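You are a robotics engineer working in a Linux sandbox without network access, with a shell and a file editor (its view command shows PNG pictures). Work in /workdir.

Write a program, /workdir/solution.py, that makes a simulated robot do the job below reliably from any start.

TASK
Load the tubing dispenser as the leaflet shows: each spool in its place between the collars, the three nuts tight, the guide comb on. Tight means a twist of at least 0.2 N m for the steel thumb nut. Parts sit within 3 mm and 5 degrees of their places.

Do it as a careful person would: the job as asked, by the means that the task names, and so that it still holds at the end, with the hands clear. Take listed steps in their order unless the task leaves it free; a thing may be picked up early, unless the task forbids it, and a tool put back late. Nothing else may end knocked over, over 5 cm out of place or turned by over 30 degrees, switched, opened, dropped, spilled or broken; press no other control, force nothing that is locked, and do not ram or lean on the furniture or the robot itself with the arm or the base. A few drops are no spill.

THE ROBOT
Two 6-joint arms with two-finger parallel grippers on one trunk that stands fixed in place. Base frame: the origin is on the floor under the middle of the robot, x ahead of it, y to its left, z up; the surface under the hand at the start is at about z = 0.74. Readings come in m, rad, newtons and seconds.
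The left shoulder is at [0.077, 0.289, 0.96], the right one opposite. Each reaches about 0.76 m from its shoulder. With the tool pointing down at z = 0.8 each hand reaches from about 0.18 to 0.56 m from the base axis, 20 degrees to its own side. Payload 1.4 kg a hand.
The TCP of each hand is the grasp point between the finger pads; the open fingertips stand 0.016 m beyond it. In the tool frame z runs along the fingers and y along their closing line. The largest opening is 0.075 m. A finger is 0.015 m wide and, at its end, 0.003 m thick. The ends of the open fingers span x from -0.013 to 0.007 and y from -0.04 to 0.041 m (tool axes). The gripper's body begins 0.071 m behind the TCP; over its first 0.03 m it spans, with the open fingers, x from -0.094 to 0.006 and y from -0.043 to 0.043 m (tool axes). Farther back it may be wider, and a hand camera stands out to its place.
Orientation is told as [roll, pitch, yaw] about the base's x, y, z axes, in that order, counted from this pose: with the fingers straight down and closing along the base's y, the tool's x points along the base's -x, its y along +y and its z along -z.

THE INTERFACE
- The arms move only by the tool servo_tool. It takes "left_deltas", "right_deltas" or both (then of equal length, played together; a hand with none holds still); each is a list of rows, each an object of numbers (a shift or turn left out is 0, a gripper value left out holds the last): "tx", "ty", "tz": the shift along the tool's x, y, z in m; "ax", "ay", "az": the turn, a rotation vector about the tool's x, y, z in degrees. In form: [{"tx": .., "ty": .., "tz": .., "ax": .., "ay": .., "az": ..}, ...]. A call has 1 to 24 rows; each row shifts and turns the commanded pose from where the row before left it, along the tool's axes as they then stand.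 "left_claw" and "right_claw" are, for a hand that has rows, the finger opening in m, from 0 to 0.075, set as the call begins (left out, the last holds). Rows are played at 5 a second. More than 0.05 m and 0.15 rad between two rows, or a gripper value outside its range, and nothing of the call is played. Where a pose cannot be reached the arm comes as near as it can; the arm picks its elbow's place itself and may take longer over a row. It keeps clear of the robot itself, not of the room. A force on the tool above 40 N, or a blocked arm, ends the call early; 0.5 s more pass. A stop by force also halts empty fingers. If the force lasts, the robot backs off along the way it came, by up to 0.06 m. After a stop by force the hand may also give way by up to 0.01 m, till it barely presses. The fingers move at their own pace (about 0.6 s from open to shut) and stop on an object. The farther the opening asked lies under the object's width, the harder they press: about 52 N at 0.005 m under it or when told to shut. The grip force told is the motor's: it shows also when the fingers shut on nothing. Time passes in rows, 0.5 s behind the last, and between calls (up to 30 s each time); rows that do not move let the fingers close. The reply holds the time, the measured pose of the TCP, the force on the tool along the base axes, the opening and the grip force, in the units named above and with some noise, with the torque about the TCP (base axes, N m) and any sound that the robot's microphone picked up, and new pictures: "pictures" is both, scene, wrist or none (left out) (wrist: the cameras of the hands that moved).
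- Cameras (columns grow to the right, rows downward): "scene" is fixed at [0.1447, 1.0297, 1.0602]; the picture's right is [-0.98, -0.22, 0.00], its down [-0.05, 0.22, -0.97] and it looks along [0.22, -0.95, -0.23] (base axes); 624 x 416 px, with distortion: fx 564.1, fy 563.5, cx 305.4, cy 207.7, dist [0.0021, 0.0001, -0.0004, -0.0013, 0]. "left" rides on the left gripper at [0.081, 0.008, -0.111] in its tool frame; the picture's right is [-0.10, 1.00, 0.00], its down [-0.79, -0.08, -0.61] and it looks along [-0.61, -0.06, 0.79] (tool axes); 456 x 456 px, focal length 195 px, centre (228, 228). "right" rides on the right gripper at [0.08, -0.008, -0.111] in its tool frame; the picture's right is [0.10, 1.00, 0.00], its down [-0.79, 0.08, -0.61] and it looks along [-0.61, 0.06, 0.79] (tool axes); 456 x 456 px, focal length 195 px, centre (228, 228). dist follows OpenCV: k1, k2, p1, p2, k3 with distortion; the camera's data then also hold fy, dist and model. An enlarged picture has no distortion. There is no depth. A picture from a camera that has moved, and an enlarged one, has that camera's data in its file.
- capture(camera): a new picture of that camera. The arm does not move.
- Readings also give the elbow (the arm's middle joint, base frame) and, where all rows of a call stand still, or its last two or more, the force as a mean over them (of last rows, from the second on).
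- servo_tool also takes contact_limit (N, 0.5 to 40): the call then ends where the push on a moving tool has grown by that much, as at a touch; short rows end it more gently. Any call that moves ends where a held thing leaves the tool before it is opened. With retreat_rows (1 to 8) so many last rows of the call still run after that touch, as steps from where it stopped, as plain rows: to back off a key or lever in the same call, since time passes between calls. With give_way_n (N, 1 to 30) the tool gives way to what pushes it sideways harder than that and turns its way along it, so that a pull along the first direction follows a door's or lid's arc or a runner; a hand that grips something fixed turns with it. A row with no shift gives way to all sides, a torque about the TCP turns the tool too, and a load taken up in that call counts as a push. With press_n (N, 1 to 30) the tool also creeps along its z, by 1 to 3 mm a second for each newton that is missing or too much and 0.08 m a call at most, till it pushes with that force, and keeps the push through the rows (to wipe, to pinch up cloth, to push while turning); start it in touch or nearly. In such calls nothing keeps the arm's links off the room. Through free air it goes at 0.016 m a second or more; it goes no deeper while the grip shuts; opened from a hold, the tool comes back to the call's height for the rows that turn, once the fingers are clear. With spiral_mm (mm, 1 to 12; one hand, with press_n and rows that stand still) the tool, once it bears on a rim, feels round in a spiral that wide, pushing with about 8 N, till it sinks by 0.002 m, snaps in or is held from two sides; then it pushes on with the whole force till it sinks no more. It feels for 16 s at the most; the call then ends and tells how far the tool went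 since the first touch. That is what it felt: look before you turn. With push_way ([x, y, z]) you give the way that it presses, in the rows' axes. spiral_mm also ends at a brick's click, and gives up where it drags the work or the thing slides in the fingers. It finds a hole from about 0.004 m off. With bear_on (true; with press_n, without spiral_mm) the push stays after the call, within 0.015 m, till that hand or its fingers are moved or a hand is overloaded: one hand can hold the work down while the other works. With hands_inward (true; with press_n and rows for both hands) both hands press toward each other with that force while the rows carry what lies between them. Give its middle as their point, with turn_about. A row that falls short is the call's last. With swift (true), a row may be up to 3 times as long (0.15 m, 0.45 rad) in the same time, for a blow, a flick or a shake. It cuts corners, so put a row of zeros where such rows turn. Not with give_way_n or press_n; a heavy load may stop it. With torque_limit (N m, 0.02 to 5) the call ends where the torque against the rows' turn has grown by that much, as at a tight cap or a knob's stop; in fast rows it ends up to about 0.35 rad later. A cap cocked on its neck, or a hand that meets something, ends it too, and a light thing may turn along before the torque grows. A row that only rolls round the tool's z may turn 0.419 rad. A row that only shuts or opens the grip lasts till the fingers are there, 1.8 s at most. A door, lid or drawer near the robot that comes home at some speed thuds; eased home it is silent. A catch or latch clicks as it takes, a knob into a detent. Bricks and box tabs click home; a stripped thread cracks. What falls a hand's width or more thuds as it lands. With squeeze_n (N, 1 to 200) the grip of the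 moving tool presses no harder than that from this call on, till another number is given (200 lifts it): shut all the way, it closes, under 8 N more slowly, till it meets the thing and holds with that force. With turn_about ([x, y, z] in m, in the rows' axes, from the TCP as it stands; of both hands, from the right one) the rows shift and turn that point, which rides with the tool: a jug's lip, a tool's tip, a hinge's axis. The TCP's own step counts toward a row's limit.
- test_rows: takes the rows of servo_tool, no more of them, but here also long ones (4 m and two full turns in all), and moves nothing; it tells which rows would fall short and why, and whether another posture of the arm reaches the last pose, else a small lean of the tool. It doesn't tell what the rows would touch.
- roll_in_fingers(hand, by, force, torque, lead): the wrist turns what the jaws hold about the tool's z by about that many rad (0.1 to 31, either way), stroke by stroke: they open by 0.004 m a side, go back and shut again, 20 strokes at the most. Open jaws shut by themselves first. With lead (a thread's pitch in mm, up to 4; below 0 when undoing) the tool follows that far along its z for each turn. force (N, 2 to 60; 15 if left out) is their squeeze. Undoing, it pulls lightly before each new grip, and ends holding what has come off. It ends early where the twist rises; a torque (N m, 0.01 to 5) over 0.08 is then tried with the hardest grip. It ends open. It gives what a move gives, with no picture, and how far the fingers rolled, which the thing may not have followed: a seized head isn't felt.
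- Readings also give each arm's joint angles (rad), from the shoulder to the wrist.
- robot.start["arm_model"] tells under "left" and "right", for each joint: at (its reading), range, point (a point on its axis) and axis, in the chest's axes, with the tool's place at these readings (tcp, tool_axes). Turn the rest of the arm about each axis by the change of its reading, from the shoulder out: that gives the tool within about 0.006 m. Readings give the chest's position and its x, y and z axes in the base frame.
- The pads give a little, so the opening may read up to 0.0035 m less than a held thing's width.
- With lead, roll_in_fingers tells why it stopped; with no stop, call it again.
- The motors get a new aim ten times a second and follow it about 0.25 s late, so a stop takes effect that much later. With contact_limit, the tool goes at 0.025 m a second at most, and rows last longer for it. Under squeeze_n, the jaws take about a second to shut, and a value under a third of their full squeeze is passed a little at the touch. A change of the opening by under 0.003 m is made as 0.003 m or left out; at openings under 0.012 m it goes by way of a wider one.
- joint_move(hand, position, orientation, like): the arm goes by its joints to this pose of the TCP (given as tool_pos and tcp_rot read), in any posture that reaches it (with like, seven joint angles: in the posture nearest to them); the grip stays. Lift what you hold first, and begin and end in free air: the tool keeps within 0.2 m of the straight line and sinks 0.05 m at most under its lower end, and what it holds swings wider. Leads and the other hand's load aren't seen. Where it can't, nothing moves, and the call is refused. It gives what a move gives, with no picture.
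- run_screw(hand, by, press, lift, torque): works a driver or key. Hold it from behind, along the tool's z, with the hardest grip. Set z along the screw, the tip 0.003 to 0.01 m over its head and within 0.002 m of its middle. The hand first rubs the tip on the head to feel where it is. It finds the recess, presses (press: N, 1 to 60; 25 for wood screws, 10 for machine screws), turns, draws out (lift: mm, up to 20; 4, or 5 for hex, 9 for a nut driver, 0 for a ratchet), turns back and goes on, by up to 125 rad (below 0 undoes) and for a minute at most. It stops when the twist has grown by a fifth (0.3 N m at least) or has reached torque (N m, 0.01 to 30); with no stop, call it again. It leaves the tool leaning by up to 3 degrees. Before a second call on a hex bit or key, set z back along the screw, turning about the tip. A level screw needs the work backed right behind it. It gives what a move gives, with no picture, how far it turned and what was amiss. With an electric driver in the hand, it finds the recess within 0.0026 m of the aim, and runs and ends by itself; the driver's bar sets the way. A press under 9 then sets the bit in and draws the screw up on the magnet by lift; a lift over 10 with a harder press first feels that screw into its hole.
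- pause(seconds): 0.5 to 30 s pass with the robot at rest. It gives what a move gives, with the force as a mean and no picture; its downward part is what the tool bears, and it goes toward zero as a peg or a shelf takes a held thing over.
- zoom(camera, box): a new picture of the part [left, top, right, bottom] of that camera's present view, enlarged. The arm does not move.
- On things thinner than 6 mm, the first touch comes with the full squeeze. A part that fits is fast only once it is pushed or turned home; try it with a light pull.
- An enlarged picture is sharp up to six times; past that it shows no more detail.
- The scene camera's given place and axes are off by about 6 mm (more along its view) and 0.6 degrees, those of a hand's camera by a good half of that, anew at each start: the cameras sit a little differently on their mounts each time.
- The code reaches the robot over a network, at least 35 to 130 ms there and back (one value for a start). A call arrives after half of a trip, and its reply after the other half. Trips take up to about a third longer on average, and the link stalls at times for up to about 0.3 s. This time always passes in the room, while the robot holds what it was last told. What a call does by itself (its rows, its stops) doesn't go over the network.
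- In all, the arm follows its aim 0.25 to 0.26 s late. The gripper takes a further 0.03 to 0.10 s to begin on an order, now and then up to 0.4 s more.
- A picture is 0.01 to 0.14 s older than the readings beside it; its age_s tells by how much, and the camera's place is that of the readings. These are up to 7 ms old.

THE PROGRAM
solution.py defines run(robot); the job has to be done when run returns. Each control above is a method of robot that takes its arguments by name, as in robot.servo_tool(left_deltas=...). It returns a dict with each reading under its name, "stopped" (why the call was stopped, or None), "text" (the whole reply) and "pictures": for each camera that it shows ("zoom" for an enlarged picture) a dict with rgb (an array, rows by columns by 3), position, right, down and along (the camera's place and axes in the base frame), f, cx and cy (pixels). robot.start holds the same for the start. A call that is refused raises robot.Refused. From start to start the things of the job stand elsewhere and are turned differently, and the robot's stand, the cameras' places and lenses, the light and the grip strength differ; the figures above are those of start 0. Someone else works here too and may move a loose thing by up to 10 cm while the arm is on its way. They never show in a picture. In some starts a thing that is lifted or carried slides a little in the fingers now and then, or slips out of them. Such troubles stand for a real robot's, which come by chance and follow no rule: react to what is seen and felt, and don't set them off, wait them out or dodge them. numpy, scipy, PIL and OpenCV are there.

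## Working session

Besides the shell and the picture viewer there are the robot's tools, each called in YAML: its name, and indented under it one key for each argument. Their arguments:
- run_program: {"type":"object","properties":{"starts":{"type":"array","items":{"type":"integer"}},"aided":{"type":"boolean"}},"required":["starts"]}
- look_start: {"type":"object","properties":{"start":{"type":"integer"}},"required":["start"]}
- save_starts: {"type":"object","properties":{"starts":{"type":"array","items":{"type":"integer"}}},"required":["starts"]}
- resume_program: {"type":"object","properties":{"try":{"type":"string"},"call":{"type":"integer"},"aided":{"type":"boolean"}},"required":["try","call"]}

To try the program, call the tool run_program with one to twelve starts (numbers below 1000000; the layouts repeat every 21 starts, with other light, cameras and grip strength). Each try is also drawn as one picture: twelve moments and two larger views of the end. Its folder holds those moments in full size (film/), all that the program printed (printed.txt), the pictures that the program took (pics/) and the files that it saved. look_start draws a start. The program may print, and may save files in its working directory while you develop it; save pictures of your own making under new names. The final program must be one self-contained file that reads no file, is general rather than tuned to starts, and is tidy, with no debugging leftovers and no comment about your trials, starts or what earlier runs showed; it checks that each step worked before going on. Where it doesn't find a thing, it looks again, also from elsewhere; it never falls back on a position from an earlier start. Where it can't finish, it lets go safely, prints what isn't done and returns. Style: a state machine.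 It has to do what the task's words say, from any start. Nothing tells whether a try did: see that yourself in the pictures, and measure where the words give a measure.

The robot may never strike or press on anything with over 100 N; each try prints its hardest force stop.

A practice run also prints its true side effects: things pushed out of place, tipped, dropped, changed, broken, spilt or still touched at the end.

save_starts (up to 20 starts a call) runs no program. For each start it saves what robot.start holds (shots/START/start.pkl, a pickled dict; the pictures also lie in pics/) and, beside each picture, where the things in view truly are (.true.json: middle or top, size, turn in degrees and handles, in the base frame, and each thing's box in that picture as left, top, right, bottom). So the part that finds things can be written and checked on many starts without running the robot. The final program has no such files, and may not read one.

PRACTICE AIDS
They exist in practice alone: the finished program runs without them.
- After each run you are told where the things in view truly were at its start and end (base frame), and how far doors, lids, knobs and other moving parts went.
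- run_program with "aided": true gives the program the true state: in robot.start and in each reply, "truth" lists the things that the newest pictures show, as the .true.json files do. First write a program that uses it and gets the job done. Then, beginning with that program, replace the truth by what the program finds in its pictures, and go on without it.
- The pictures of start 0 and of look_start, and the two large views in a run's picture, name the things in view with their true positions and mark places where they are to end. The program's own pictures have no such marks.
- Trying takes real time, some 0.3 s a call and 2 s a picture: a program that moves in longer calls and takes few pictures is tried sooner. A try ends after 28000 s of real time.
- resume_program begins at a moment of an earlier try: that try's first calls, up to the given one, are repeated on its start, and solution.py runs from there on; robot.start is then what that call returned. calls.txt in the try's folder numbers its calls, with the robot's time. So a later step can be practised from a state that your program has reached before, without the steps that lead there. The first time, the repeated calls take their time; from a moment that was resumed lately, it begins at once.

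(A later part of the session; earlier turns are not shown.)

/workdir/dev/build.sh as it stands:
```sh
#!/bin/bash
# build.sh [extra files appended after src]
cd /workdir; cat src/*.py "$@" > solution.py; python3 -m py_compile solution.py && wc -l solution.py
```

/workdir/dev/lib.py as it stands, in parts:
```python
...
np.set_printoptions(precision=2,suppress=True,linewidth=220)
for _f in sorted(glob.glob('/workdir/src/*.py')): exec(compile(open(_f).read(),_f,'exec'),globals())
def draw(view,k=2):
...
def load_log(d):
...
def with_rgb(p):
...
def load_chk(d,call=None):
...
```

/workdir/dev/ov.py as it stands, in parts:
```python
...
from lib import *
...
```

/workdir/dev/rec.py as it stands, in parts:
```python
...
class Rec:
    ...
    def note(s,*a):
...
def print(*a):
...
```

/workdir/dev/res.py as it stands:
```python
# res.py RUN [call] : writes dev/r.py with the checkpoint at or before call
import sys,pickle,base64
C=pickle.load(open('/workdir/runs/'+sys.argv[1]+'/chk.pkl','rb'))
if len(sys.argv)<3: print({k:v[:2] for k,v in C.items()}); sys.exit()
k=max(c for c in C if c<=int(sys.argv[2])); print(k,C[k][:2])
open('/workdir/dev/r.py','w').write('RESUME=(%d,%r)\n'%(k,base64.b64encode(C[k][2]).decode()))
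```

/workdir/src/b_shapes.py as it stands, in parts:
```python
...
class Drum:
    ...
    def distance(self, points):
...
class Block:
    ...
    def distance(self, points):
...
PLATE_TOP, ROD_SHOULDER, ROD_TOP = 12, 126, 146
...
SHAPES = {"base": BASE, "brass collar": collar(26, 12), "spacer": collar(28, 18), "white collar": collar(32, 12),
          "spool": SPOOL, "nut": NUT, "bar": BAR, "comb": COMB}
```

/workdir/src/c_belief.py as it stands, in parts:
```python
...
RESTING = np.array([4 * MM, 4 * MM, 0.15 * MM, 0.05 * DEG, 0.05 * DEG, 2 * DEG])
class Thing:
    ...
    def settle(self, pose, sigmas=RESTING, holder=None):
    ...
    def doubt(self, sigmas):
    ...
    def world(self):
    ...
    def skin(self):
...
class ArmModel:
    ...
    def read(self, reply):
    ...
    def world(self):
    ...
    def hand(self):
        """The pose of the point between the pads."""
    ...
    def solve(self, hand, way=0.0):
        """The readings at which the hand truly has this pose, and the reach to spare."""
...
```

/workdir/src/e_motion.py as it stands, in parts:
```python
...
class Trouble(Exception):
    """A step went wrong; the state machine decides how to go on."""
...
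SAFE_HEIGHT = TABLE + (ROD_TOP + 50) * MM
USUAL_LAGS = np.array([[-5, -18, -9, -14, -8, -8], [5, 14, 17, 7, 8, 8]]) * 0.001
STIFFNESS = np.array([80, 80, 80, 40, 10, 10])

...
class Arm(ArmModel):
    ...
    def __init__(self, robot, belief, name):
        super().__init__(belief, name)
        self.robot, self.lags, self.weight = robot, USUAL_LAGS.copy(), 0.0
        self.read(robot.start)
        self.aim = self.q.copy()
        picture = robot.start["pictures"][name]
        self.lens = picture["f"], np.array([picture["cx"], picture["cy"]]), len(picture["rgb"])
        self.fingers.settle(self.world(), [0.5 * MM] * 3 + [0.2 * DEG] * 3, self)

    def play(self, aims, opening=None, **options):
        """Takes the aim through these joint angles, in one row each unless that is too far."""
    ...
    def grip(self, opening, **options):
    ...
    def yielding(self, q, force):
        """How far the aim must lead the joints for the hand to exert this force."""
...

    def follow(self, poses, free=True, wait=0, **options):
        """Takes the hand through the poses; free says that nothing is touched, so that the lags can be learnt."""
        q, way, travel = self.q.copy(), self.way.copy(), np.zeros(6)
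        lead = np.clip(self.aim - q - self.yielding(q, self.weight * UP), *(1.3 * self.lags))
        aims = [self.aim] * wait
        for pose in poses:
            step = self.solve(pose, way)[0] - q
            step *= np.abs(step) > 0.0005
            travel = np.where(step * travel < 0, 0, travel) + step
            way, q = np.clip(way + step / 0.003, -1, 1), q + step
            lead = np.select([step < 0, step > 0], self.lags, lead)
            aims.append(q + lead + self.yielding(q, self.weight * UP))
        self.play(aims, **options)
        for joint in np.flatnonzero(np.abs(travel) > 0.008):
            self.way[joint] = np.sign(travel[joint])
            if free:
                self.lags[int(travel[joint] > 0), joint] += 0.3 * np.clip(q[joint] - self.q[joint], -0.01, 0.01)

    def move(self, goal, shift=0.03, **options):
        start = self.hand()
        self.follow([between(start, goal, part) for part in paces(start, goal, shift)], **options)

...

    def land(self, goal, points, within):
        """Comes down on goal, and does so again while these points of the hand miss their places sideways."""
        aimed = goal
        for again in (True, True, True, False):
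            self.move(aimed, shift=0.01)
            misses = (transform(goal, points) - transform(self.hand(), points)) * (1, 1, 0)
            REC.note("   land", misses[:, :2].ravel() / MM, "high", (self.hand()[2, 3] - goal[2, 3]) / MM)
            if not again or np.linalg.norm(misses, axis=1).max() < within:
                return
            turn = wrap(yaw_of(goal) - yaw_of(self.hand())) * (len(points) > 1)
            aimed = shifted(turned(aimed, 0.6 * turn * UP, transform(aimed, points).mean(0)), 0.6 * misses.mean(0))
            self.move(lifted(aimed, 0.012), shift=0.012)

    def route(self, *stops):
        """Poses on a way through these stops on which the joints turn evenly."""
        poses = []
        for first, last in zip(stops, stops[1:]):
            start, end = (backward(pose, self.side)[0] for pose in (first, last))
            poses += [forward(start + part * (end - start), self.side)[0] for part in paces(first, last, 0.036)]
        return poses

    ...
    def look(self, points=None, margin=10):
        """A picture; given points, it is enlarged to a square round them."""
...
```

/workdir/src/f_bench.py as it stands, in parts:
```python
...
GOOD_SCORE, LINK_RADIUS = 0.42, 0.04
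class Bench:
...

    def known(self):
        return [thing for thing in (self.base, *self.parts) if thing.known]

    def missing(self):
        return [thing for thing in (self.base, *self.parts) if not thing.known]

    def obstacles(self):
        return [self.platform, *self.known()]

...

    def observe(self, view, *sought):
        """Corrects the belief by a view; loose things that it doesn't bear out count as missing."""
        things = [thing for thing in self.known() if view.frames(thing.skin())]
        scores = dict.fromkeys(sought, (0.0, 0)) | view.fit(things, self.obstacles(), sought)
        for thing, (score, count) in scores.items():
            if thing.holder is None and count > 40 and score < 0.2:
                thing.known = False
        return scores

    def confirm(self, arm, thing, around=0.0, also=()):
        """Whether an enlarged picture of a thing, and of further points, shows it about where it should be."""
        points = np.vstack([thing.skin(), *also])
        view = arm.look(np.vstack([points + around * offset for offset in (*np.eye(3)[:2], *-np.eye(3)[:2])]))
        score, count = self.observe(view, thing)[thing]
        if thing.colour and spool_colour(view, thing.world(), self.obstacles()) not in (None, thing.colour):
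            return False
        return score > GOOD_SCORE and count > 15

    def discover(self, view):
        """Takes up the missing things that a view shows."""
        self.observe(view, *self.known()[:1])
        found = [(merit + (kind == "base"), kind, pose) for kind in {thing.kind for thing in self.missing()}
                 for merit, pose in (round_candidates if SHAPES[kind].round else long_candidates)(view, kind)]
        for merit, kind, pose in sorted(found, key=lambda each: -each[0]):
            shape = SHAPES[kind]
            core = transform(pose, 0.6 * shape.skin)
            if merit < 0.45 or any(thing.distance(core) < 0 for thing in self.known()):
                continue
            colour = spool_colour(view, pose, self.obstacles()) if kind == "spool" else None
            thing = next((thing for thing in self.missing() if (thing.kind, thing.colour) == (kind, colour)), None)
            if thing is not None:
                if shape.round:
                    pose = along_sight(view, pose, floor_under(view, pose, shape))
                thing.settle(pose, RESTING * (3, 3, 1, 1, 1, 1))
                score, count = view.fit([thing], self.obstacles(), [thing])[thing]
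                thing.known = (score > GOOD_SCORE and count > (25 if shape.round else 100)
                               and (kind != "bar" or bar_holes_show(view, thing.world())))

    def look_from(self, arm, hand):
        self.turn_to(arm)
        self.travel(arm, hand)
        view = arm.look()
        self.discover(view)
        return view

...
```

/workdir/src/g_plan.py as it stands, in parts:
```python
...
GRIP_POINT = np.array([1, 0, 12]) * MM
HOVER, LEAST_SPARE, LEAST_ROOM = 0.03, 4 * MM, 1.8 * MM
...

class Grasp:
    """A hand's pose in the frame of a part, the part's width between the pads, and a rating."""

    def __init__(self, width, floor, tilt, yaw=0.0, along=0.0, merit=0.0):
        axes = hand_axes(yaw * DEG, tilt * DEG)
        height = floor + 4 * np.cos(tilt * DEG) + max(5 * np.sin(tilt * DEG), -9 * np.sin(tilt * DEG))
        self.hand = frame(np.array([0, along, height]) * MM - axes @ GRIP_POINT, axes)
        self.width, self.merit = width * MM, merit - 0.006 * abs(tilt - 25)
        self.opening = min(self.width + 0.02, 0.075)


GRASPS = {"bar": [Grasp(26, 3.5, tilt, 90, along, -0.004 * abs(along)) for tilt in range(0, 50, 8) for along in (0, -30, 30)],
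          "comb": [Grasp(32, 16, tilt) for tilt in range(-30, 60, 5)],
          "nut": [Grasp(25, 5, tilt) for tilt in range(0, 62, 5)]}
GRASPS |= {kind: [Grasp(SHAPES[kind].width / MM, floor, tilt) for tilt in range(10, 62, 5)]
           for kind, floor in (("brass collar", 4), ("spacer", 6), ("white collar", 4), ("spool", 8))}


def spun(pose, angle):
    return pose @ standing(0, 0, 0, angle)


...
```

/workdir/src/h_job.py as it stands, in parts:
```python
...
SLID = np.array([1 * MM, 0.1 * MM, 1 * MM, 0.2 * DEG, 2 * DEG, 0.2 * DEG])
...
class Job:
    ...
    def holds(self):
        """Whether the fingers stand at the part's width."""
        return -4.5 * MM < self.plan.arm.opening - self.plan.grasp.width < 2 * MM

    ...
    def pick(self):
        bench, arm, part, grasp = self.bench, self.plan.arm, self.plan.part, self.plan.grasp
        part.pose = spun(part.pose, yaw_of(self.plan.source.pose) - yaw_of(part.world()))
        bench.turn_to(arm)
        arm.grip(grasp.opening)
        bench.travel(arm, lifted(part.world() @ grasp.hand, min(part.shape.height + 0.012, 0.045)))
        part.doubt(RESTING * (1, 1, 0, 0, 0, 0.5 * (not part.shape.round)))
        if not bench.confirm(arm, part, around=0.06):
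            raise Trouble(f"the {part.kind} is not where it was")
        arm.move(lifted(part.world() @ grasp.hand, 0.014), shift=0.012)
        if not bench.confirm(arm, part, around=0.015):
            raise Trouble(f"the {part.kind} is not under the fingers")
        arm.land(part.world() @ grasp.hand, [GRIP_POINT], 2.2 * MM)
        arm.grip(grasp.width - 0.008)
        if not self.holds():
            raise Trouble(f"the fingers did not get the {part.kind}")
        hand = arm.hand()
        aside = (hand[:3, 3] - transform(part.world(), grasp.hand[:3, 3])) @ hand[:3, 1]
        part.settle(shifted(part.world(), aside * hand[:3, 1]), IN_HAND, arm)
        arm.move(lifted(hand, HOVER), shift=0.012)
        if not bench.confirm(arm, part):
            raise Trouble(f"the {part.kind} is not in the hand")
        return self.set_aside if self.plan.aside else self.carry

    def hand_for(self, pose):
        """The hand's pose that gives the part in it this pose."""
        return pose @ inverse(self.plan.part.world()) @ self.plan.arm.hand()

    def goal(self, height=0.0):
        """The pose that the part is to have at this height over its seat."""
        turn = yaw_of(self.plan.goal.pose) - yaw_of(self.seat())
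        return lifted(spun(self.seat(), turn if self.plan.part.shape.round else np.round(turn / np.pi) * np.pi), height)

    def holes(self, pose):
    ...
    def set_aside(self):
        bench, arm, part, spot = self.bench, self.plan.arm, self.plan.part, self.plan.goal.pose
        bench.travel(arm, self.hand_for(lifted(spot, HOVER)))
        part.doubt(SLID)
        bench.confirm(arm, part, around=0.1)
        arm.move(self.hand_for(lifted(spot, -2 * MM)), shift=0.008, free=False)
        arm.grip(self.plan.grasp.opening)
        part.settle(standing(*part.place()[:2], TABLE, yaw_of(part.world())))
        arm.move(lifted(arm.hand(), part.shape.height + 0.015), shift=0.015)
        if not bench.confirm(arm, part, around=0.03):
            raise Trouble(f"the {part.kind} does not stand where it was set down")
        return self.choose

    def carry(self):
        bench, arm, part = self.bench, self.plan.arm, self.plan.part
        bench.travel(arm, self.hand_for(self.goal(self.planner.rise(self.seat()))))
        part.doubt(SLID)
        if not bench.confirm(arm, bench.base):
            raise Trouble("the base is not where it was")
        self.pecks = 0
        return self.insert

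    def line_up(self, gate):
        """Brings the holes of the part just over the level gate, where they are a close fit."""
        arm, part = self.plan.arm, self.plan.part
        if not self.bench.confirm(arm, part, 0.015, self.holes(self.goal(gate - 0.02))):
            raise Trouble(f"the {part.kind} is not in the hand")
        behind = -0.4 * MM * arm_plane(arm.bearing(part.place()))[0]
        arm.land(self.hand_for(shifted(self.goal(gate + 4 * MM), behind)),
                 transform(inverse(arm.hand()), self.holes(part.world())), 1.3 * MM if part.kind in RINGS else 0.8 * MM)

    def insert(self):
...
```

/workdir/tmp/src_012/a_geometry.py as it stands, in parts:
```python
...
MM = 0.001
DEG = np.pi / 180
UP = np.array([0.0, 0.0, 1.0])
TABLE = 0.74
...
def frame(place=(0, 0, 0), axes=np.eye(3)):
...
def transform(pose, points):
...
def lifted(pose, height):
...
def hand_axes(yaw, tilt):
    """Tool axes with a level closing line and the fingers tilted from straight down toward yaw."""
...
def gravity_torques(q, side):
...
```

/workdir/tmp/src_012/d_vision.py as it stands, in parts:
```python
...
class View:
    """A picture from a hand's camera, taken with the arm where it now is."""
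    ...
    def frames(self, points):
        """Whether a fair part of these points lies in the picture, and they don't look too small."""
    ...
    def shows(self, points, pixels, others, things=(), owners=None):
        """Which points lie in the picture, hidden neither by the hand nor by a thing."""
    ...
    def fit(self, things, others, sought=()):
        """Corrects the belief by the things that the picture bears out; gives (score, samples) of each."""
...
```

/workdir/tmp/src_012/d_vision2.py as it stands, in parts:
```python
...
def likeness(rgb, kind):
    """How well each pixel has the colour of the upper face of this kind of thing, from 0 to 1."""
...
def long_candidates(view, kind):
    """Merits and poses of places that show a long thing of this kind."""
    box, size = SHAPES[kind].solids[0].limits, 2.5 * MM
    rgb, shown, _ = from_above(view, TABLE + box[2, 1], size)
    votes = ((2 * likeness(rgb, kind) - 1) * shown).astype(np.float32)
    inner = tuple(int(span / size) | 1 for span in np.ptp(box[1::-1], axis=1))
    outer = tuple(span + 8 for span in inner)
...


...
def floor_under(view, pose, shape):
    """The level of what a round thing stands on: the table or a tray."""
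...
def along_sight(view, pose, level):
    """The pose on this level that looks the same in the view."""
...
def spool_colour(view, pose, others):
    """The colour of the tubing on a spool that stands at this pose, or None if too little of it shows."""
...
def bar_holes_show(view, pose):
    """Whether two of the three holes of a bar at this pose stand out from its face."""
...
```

View /workdir/tmp/a.png

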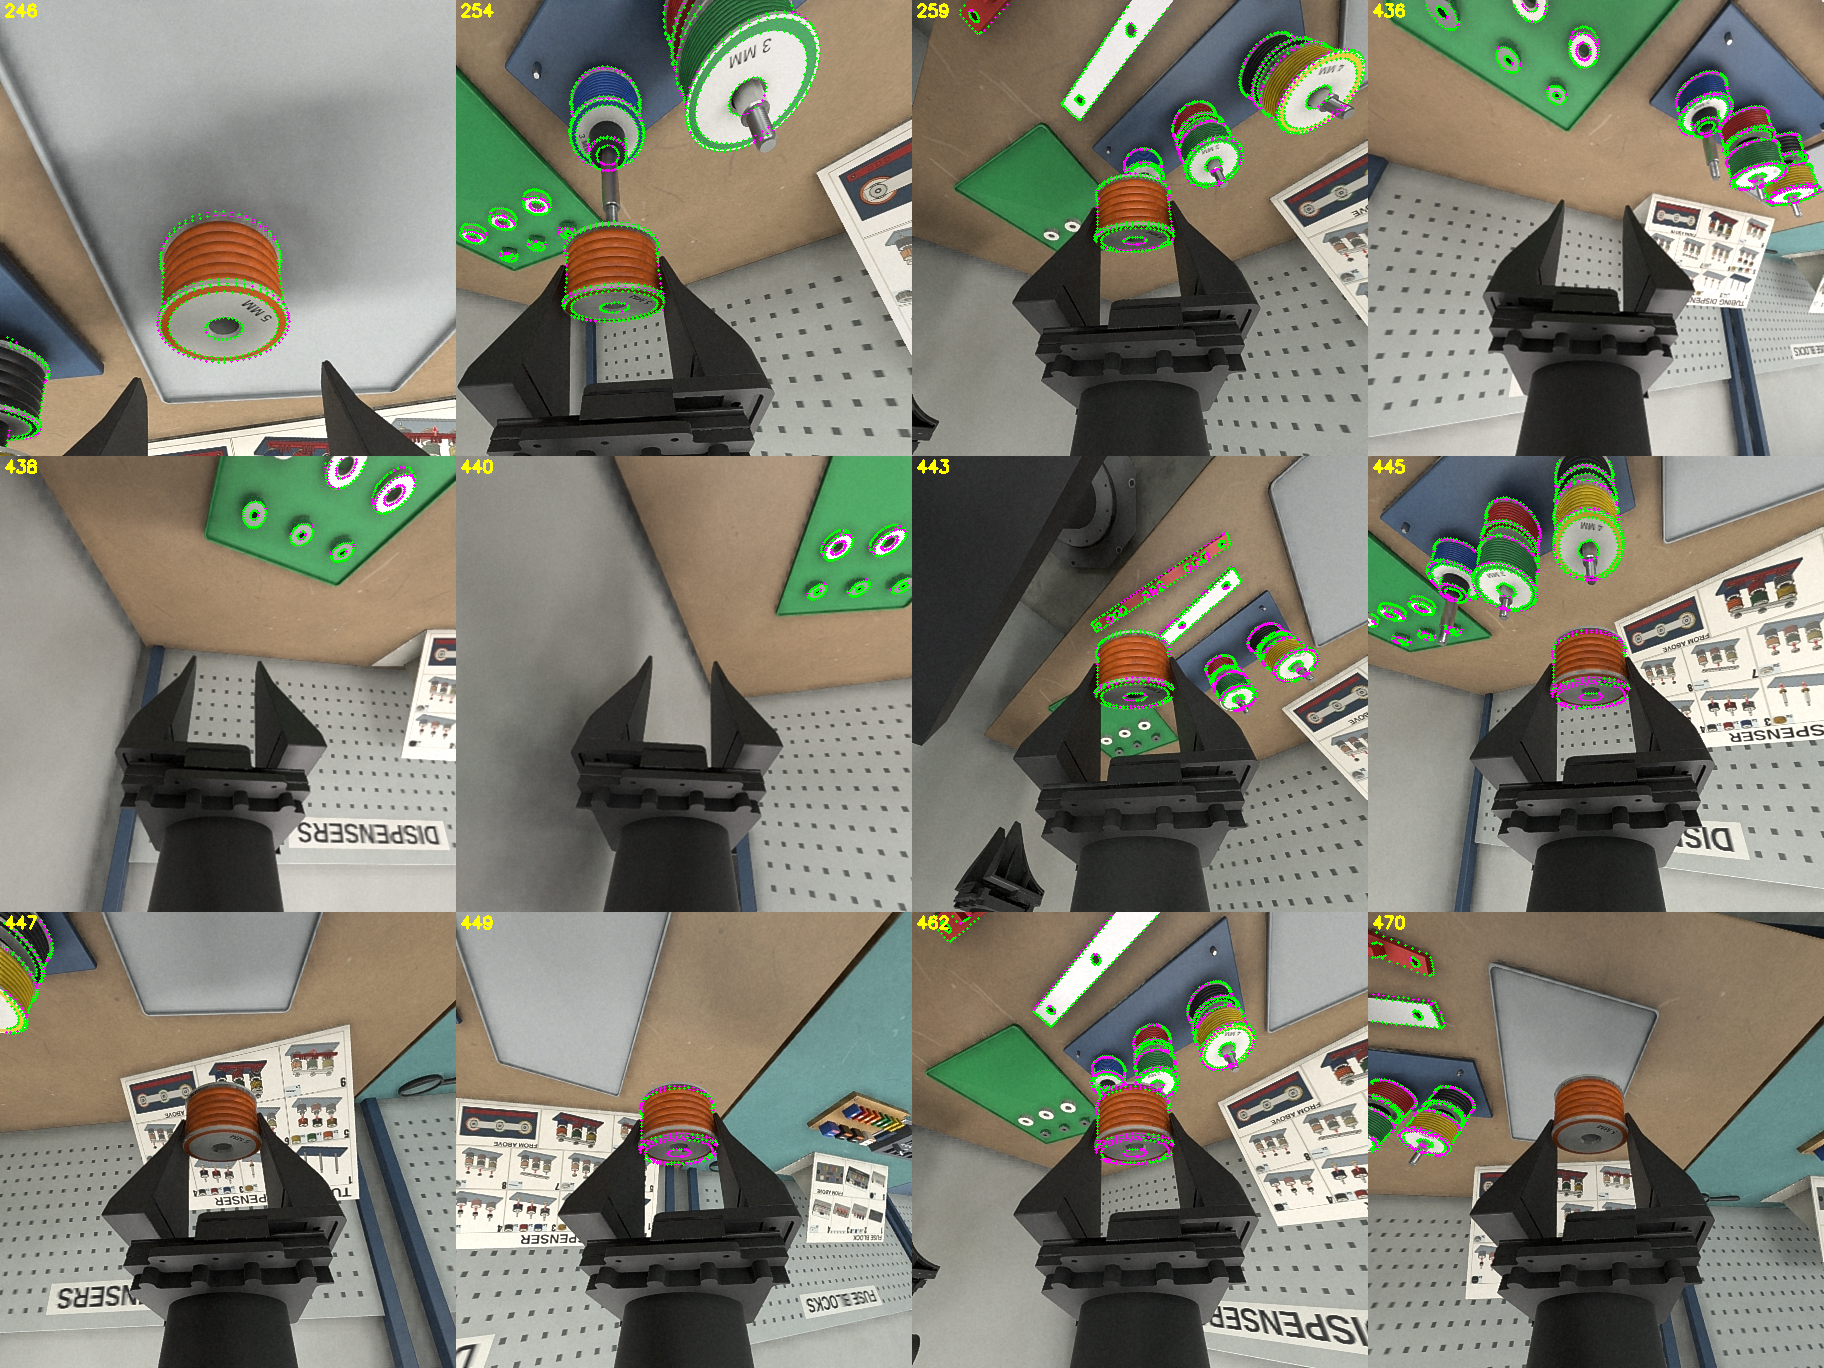

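```bash
cd /workdir; python3 - <<'E'
def sub(p,*pairs):
    p='/workdir/src/'+p; s=open(p).read()
    for a,b in zip(pairs[::2],pairs[1::2]):
        if isinstance(a,tuple):
            i=s.index(a[0]); j=s.index(a[1],i); s=s[:i]+b+s[j:]
        else:
            assert s.count(a)==1,(a,s.count(a)); s=s.replace(a,b)
    open(p,'w').write(s)
open('/workdir/dev/ed.py','w').write('''def sub(p,*pairs):
    p='/workdir/src/'+p; s=open(p).read()
    for a,b in zip(pairs[::2],pairs[1::2]):
        if isinstance(a,tuple):
            i=s.index(a[0]); j=s.index(a[1],i) if a[1] else len(s); s=s[:i]+b+s[j:]
        else:
            assert s.count(a)==1,(a,s.count(a)); s=s.replace(a,b)
    open(p,'w').write(s)
''')
sub('e_motion.py',
"USUAL_LAGS = np.array([[-5, -18, -9, -14, -8, -8], [5, 14, 17, 7, 8, 8]]) * 0.001\n",
"USUAL_BIAS, USUAL_FRICTION, LOAD_FRICTION = np.array([[0, -2, -2, -3.5, 1, 1], [4, 5.7, 10, 11, 6.5, 5], [0, 1.15, 0, 0, 0, 0]]) / 1000\n",
"self.robot, self.lags, self.weight = robot, USUAL_LAGS.copy(), 0.0","self.robot, self.bias, self.friction, self.weight = robot, USUAL_BIAS.copy(), USUAL_FRICTION.copy(), 0.0",
("    def follow(","    def move("),'''    def lags(self, q):
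        """How far the aim must lead the joints to hold them here, and how much more to move them."""
        return (self.bias + self.yielding(q, self.weight * UP),
                self.friction + LOAD_FRICTION * np.abs(gravity_torques(q, self.side)))

    def follow(self, poses, free=True, wait=0, **options):
        """Takes the hand through the poses; free says that nothing is touched, so that the lags can be learnt."""
        q, way, travel = self.q.copy(), self.way.copy(), np.zeros(6)
        bias, friction = self.lags(q)
        pull = np.clip((self.aim - q - bias) / friction, -1.3, 1.3)
        aims = [self.aim] * wait
        for pose in poses:
            step = self.solve(pose, way)[0] - q
            step *= np.abs(step) > 0.0005
            travel = np.where(step * travel < 0, 0, travel) + step
            way, q, pull = np.clip(way + step / 0.003, -1, 1), q + step, np.where(step, np.sign(step), pull)
            bias, friction = self.lags(q)
            aims.append(q + bias + pull * friction)
        self.play(aims, **options)
        moved = np.abs(travel) > 0.008
        self.way[moved] = pull[moved]
        if free:
            misses = moved * np.clip(q - self.q, -0.012, 0.012)
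            self.bias += 0.2 * misses
            self.friction = np.maximum(self.friction + 0.08 * pull * misses, 0.001)

''',
("    def land(","    def route("),'''    def land(self, goal, points, within):
        """Comes down on goal, and does so again while these points of the hand miss their places sideways."""
        for tolerance in (*within * 1.15 ** np.arange(7), np.inf):
            self.move(goal, shift=0.01)
            misses = transform(goal, points) - transform(self.hand(), points)
            REC.note("   land", misses[:, :2].ravel() / MM, "high", -misses[:, 2] / MM)
            if np.linalg.norm(misses[:, :2], axis=1).max() < tolerance and np.abs(misses[:, 2]).max() < 2 * MM + tolerance / 2:
                return
            self.move(lifted(goal, 0.012), shift=0.012)

''')
sub('f_bench.py',
("    def known(","    def obstacles("),'''    def known(self):
        return [thing for thing in (self.base, *self.parts) if thing.known and (thing.holder is not self.base or self.base.known)]

    def missing(self):
        return [thing for thing in (self.base, *self.parts) if not thing.known]

''',
("    def observe(","    def confirm("),'''    def observe(self, view, *sought):
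        """Corrects the belief by a view; gives the score and the number of samples of each thing in it."""
        things = [thing for thing in self.known() if view.frames(thing.skin())]
        return dict.fromkeys(sought, (0.0, 0)) | view.fit(things, self.obstacles(), sought)

''',
("    def discover(","    def look_from("),'''    def discover(self, view):
        """Drops the loose parts that a view doesn't bear out, and takes up the missing things that it shows."""
        for thing, (score, count) in self.observe(view, *self.known()[:1]).items():
            if thing in self.parts and thing.holder is None and count > 60 and score < 0.2:
                thing.known = False
        found = [(merit + (kind == "base"), kind, pose) for kind in {thing.kind for thing in self.missing()}
                 for merit, pose in (round_candidates if SHAPES[kind].round else long_candidates)(view, kind)]
        for merit, kind, pose in sorted(found, key=lambda each: -each[0]):
            shape = SHAPES[kind]
            if shape.round:
                on_plate = along_sight(view, pose, TABLE + PLATE_TOP * MM)
                pose = (on_plate if self.base.known and self.base.distance(on_plate[None, :3, 3]) < 2 * MM
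                        else along_sight(view, pose, floor_under(view, pose, shape)))
            core = transform(lifted(pose, 0.2 * shape.height), 0.6 * shape.skin)
            if merit < 0.45 or any(thing.distance(core) < 0 for thing in self.known()):
                continue
            colour = spool_colour(view, pose, self.obstacles()) if kind == "spool" else None
            thing = next((thing for thing in self.missing() if (thing.kind, thing.colour) == (kind, colour)), None)
            if thing is not None:
                thing.settle(pose, RESTING * (3, 3, 1, 1, 1, 1))
                score, count = view.fit([thing], self.obstacles(), [thing])[thing]
                thing.known = (score > GOOD_SCORE and count > (25 if shape.round else 100)
                               and (kind != "bar" or bar_holes_show(view, thing.world())))

''')
sub('d_vision2.py',
"    votes = ((2 * likeness(rgb, kind) - 1) * shown).astype(np.float32)\n",
"""    alike = likeness(rgb, kind)
    votes = ((alike - (likeness(rgb, "table") if kind == "base" else 1 - alike)) * shown).astype(np.float32)
""")
sub('g_plan.py',
("class Grasp:","GRASPS = {"),'''class Grasp:
    """A hand's pose in the frame of a part, the part's width between the pads, and a rating."""

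    def __init__(self, hand, width, merit=0.0):
        self.hand, self.width, self.merit = hand, width, merit
        self.opening = min(width + 0.02, 0.075)


def pinch(width, floor, tilt, yaw=0.0, along=0.0):
    """The grasp whose lowest corner is floor mm over the part's underside; the angles are in degrees."""
    axes, sin = hand_axes(yaw * DEG, tilt * DEG), np.sin(tilt * DEG)
    point = np.array([0, along, floor + 4 * np.cos(tilt * DEG) + max(5 * sin, -9 * sin)]) * MM
    return Grasp(frame(point - axes @ GRIP_POINT, axes), width * MM, -0.006 * abs(tilt - 25) - 0.004 * abs(along))


''',
("GRASPS = {","def spun("),'''GRASPS = {"bar": [pinch(26, 3.5, tilt, 90, along) for tilt in range(0, 50, 8) for along in (0, -30, 30)],
          "comb": [pinch(32, 16, tilt) for tilt in range(-30, 60, 5)],
          "nut": [pinch(25, 5, tilt) for tilt in range(0, 62, 5)]}
GRASPS |= {kind: [pinch(SHAPES[kind].width / MM, floor, tilt) for tilt in range(10, 62, 5)]
           for kind, floor in (("brass collar", 4), ("spacer", 6), ("white collar", 4), ("spool", 8))}


''')
sub('h_job.py',
"        arm.grip(grasp.width - 0.008)\n","        arm.grip(0)\n",
"return -4.5 * MM < self.plan.arm.opening - self.plan.grasp.width < 2 * MM","return -5 * MM < self.plan.arm.opening - self.plan.grasp.width < 2 * MM",
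"""        arm.move(lifted(hand, HOVER), shift=0.012)
        if not bench.confirm(arm, part):
            raise Trouble(f"the {part.kind} is not in the hand")
        return self.set_aside if self.plan.aside else self.carry
""","""        arm.move(lifted(hand, HOVER), shift=0.012)
        self.find_in_hand()
        return self.set_aside if self.plan.aside else self.carry

    def find_in_hand(self, also=()):
        \"\"\"Measures how the part sits in the fingers, in which it may have slid.\"\"\"
        arm, part = self.plan.arm, self.plan.part
        for size, least in ((1, 0.62), (5, GOOD_SCORE)):
            part.doubt(size * SLID)
            if self.holds() and self.bench.confirm(arm, part, 0.01 + 0.004 * size, also, least):
                return
        raise Trouble(f"the {part.kind} is not in the hand as it was")
""",
"""        part.doubt(SLID)
        bench.confirm(arm, part, around=0.1)
""","""        bench.observe(arm.look())
        self.find_in_hand()
""",
"""        part.doubt(SLID)
        if not bench.confirm(arm, bench.base):
            raise Trouble("the base is not where it was")
""","""        bench.base.known = bench.confirm(arm, bench.base)
        if not bench.base.known:
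            raise Trouble("the base is not where it was")
""",
"""        if not self.bench.confirm(arm, part, 0.015, self.holes(self.goal(gate - 0.02))):
            raise Trouble(f"the {part.kind} is not in the hand")
""","""        self.find_in_hand(self.holes(self.goal(gate - 0.02)))
""",
"            part.doubt(SLID)\n            return self.insert","            return self.insert")
sub('f_bench.py',"around=0.0, also=()):","around=0.0, also=(), least=GOOD_SCORE):","return score > GOOD_SCORE and count > 15","return score > least and count > 15")
E
cat > tmp/b1.py <<'E'
import sys; sys.path.insert(0,'/workdir/dev')
from lib import *
d='/workdir/runs/018_start13'; log,_=load_log(d); job=load_chk(d,298); b=job.bench; arms={a.name:a for a in b.arms}; true=b.base.world().copy()
for i in range(299,341):
    n,kw,r=log[i]
    if n in('servo_tool','joint_move'):
        for a in b.arms: a.read(r)
    if n=='capture':
        a=arms[kw['camera']]; v=View(a,with_rgb(r['pictures'][a.name])); b.base.known=False
        c=long_candidates(v,'base'); b.discover(v)
        print(i,a.name,[(round(m,2),((p-true)[:2,3]*1e3).round()) for m,p in c],b.base.known,(b.base.world()-true)[:2,3]*1e3)
E
python3 tmp/b1.py
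```

```text
302 left [] False [ 0.   -0.01]
304 left [(np.float64(0.49), array([-4.,  3.]))] True [ 0.74 -1.15]
306 left [] False [ 0.74 -1.15]
308 right [] False [ 0.75 -1.16]
310 right [(np.float64(0.44), array([-2., -5.]))] True [-0.38  0.41]
312 right [] False [-0.33  0.41]
314 right [] False [-0.34  0.4 ]
317 left [] False [-0.33  0.4 ]
319 left [] False [-0.33  0.4 ]
321 left [] False [-0.33  0.4 ]
323 left [] False [-0.33  0.4 ]
326 right [(np.float64(0.53), array([-4., -2.]))] True [0.31 0.66]
328 right [(np.float64(0.56), array([-4., -2.]))] True [-0.09  0.91]
330 right [] False [-0.1   0.91]
332 right [] False [-0.1   0.91]
334 left [] False [-0.1   0.91]
336 left [(np.float64(0.53), array([-4.,  0.]))] True [-0.86 -0.09]
338 left [] False [-0.86 -0.09]
340 left [(np.float64(0.44), array([-4.,  5.]))] True [-0.48 -0.89]
```

```bash
cd /workdir; python3 dev/res.py 018_start13 243; cat > dev/x.py <<'E'
def HOOK(job):
    for a in job.bench.arms: del a.lags; a.bias=USUAL_BIAS.copy(); a.friction=USUAL_FRICTION.copy()
MOST_TROUBLES=0
E
dev/build.sh dev/rec.py dev/x.py dev/r.py
cat > dev/n.sh <<'E'
#!/bin/bash
# n.sh RUN [from-pattern]: condensed notes
sed -n "/${2:-==}/,\$p" /workdir/runs/$1*/notes.txt | grep -v "== \(choose\|carry\|insert\|release\|check\)" | grep -v "fit .* \(0\.[789]\|1\.0\).*| $" | cut -c1-150
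E
chmod +x dev/n.sh
```

```text
243 ('choose', 11)
1574 solution.py
```

resume_program:
  try: "018_start13"
  call: 243

```text
start 13: the program ran to its end; ended at 519 s after 119 calls; force stops 0; side effects: td nut0 is still touched; picture: runs/019_start13/film.png
truly, at the start (base frame, m): brass foot collar middle [0.398, -0.138, 0.75], turned -103.0 degrees; brass foot collar middle [0.384, -0.198, 0.75], turned -103.0 degrees; brass foot collar middle [0.371, -0.259, 0.75], turned -103.0 degrees; black tubing spool middle [0.463, 0.379, 0.762], turned -25.0 degrees; red tubing spool middle [0.368, 0.299, 0.762], turned 175.0 degrees; blue tubing spool middle [0.551, 0.372, 0.762], turned 15.0 degrees; black spacer middle [0.459, -0.151, 0.753], turned -103.0 degrees; black spacer middle [0.445, -0.212, 0.753], turned -103.0 degrees; black spacer middle [0.431, -0.272, 0.753], turned -103.0 degrees; yellow tubing spool middle [0.543, 0.284, 0.762], turned -105.0 degrees; green tubing spool middle [0.376, 0.387, 0.762], turned -65.0 degrees; orange tubing spool middle [0.456, 0.292, 0.762], turned -145.0 degrees; white brake collar middle [0.519, -0.165, 0.75], turned -103.0 degrees; white brake collar middle [0.505, -0.226, 0.75], turned -103.0 degrees; white brake collar middle [0.492, -0.286, 0.75], turned -103.0 degrees; top bar middle [0.372, 0.067, 0.746], turned -88.0 degrees
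truly, at the end (base frame, m): brass foot collar middle [0.49, 0.158, 0.758], turned -69.0 degrees; brass foot collar middle [0.49, -0.018, 0.758], turned -76.0 degrees; brass foot collar middle [0.49, 0.07, 0.758], turned -70.0 degrees; black tubing spool middle [0.49, 0.158, 0.782], turned -55.0 degrees; red tubing spool middle [0.489, 0.07, 0.782], turned 146.0 degrees; blue tubing spool middle [0.49, -0.018, 0.782], turned -29.0 degrees; black spacer middle [0.489, 0.158, 0.809], turned -73.0 degrees; black spacer middle [0.49, -0.019, 0.809], turned -78.0 degrees; black spacer middle [0.49, 0.07, 0.809], turned -68.0 degrees; yellow tubing spool middle [0.49, 0.157, 0.836], turned -122.0 degrees; green tubing spool middle [0.49, 0.069, 0.836], turned -108.0 degrees; orange tubing spool middle [0.49, -0.018, 0.836], turned 180.0 degrees; white brake collar middle [0.49, 0.158, 0.86], turned -65.0 degrees; white brake collar middle [0.49, -0.018, 0.86], turned -79.0 degrees; white brake collar middle [0.49, 0.07, 0.86], turned -73.0 degrees; top bar middle [0.489, 0.07, 0.873], turned -90.0 degrees
placed 16 calls 362 real 145 s
```

```bash
cd /workdir; dev/n.sh 019
```

```text
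[243] == pick 11 spool left tilt 30 merit 1.14 
[246]    fit spool 0.75/295 | base 0.17/45
[249]    land [ 2.9 -0.4] high [-1.4]
[251]    land [ 0.2 -0.3] high [-0.5]
[258]    land [ 1.9 -1.1] high [-3.3]
[260]    land [-0.7  0.5] high [4.3]
[262]    land [0.2 0. ] high [-1.5]
[263]    sunk -10.90 [ 0.3 -0.4] [0.8, -0.7, 0.6]
[264]    low 0.00 -0.94 [-1.4, 1.2, 1.4]
[267] == pick 12 white collar right tilt 45 merit 1.04 
[274]    land [-0.2 -0.4] high [-0.8]
[281]    land [-0.3  0.1] high [0.6]
[282]    sunk -12.78 [-0.2 -0.1] [0.2, 1.2, 1.1]
[283]    low 0.00 0.00 [2.5, 1.2, -0.3]
[286] == pick 13 white collar right tilt 35 merit 1.11 
[292]    land [-0.5  0.4] high [0.4]
[299]    land [-0.8 -0.4] high [-1.3]
[300]    sunk -5.89 [0.7 0.7] [1.7, 1.3, 1.8]
[301]    low 0.00 0.14 [0.6, 0.5, 1.4]
[304] == pick 14 white collar right tilt 25 merit 1.19 
[310]    land [-0.5  0.1] high [1.2]
[315]    fit base 0.60/336 | 
[317]    land [ 0.1 -0. ] high [1.7]
[318]    sunk -12.86 [0.3 0. ] [-1.0, -0.3, 2.0]
[319]    low 0.00 -0.00 [1.7, 2.2, -0.2]
[322] == pick 15 bar left tilt 32 merit 0.77 
[329]    land [-1.3  1.8] high [2.]
[331]    land [ 1.7 -0.9] high [-0.2]
[338]    land [ 2.3 -0.5  2.3 -0.5] high [-4.5 -3.2]
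[340]    land [ 0.7 -0.1  0.8 -0.1] high [-2.  -1.5]
[341]    sunk -9.78 [ 0.5 -0.1  0.7 -0.1] [3.1, -0.4, -1.1]
[342]    low 0.00 0.53 [0.6, 0.4, 3.9]
[345] == pick 16 nut right tilt 50 merit 1.02 
[352]    land [ 0.6 -0.4] high [-0.7]
[358]    fit base 0.68/53 | 
[360]    land [-0.7  0.9] high [0.6]
[362]    land [0.3 0.5] high [-1.1]
[362] == start_nut 16
```

View /workdir/runs/019_start13/film.png

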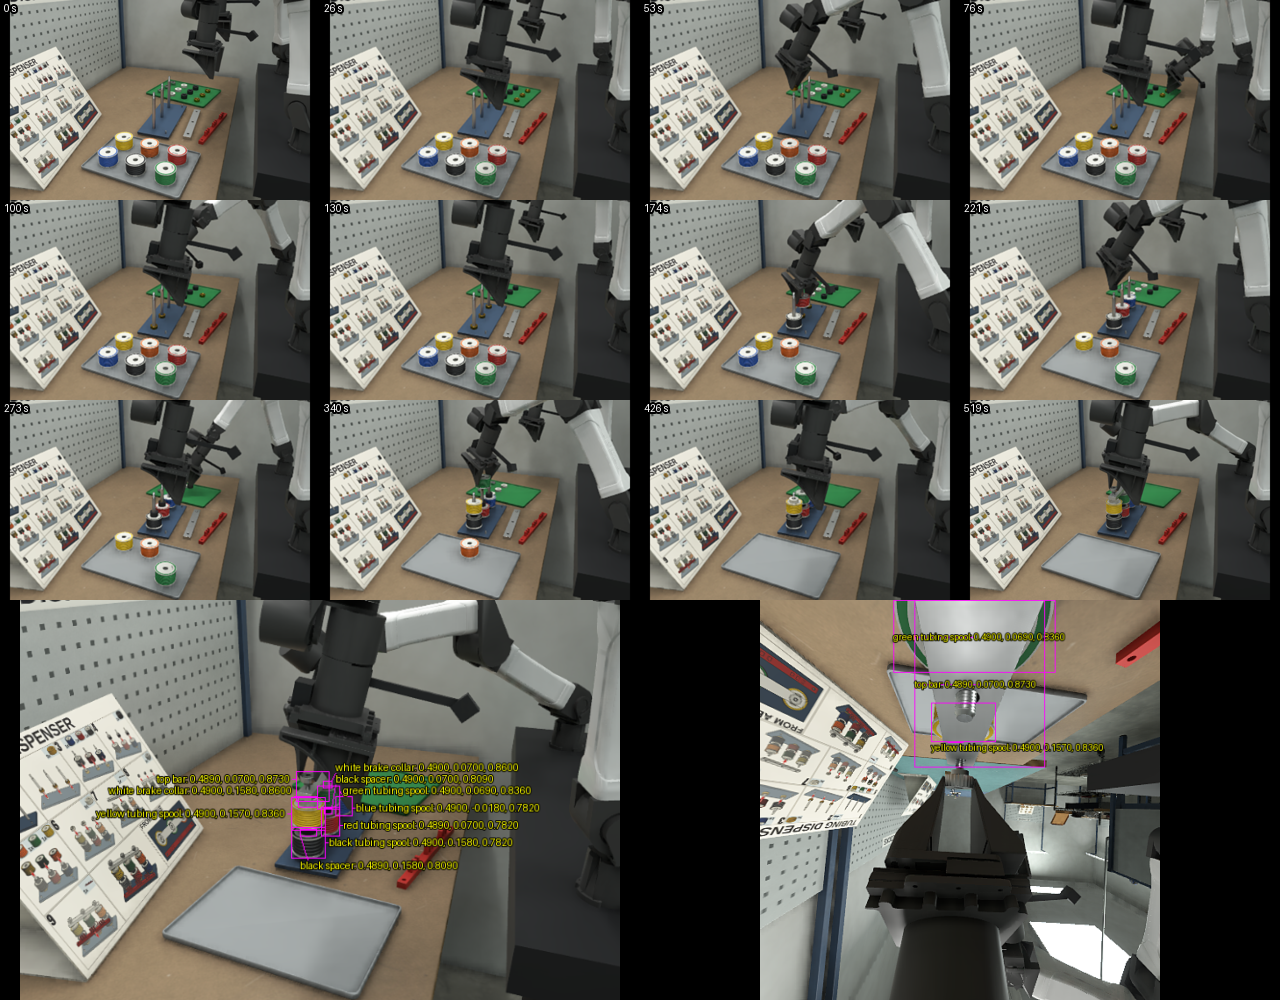

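```bash
cd /workdir; ls runs/019_start13/pics | head -3;  python3 dev/ov.py 019_start13 326 328 334 336 337 345 349 351 355 358 359
```

```text
281_zoom.json
281_zoom.png
284_zoom.json
```

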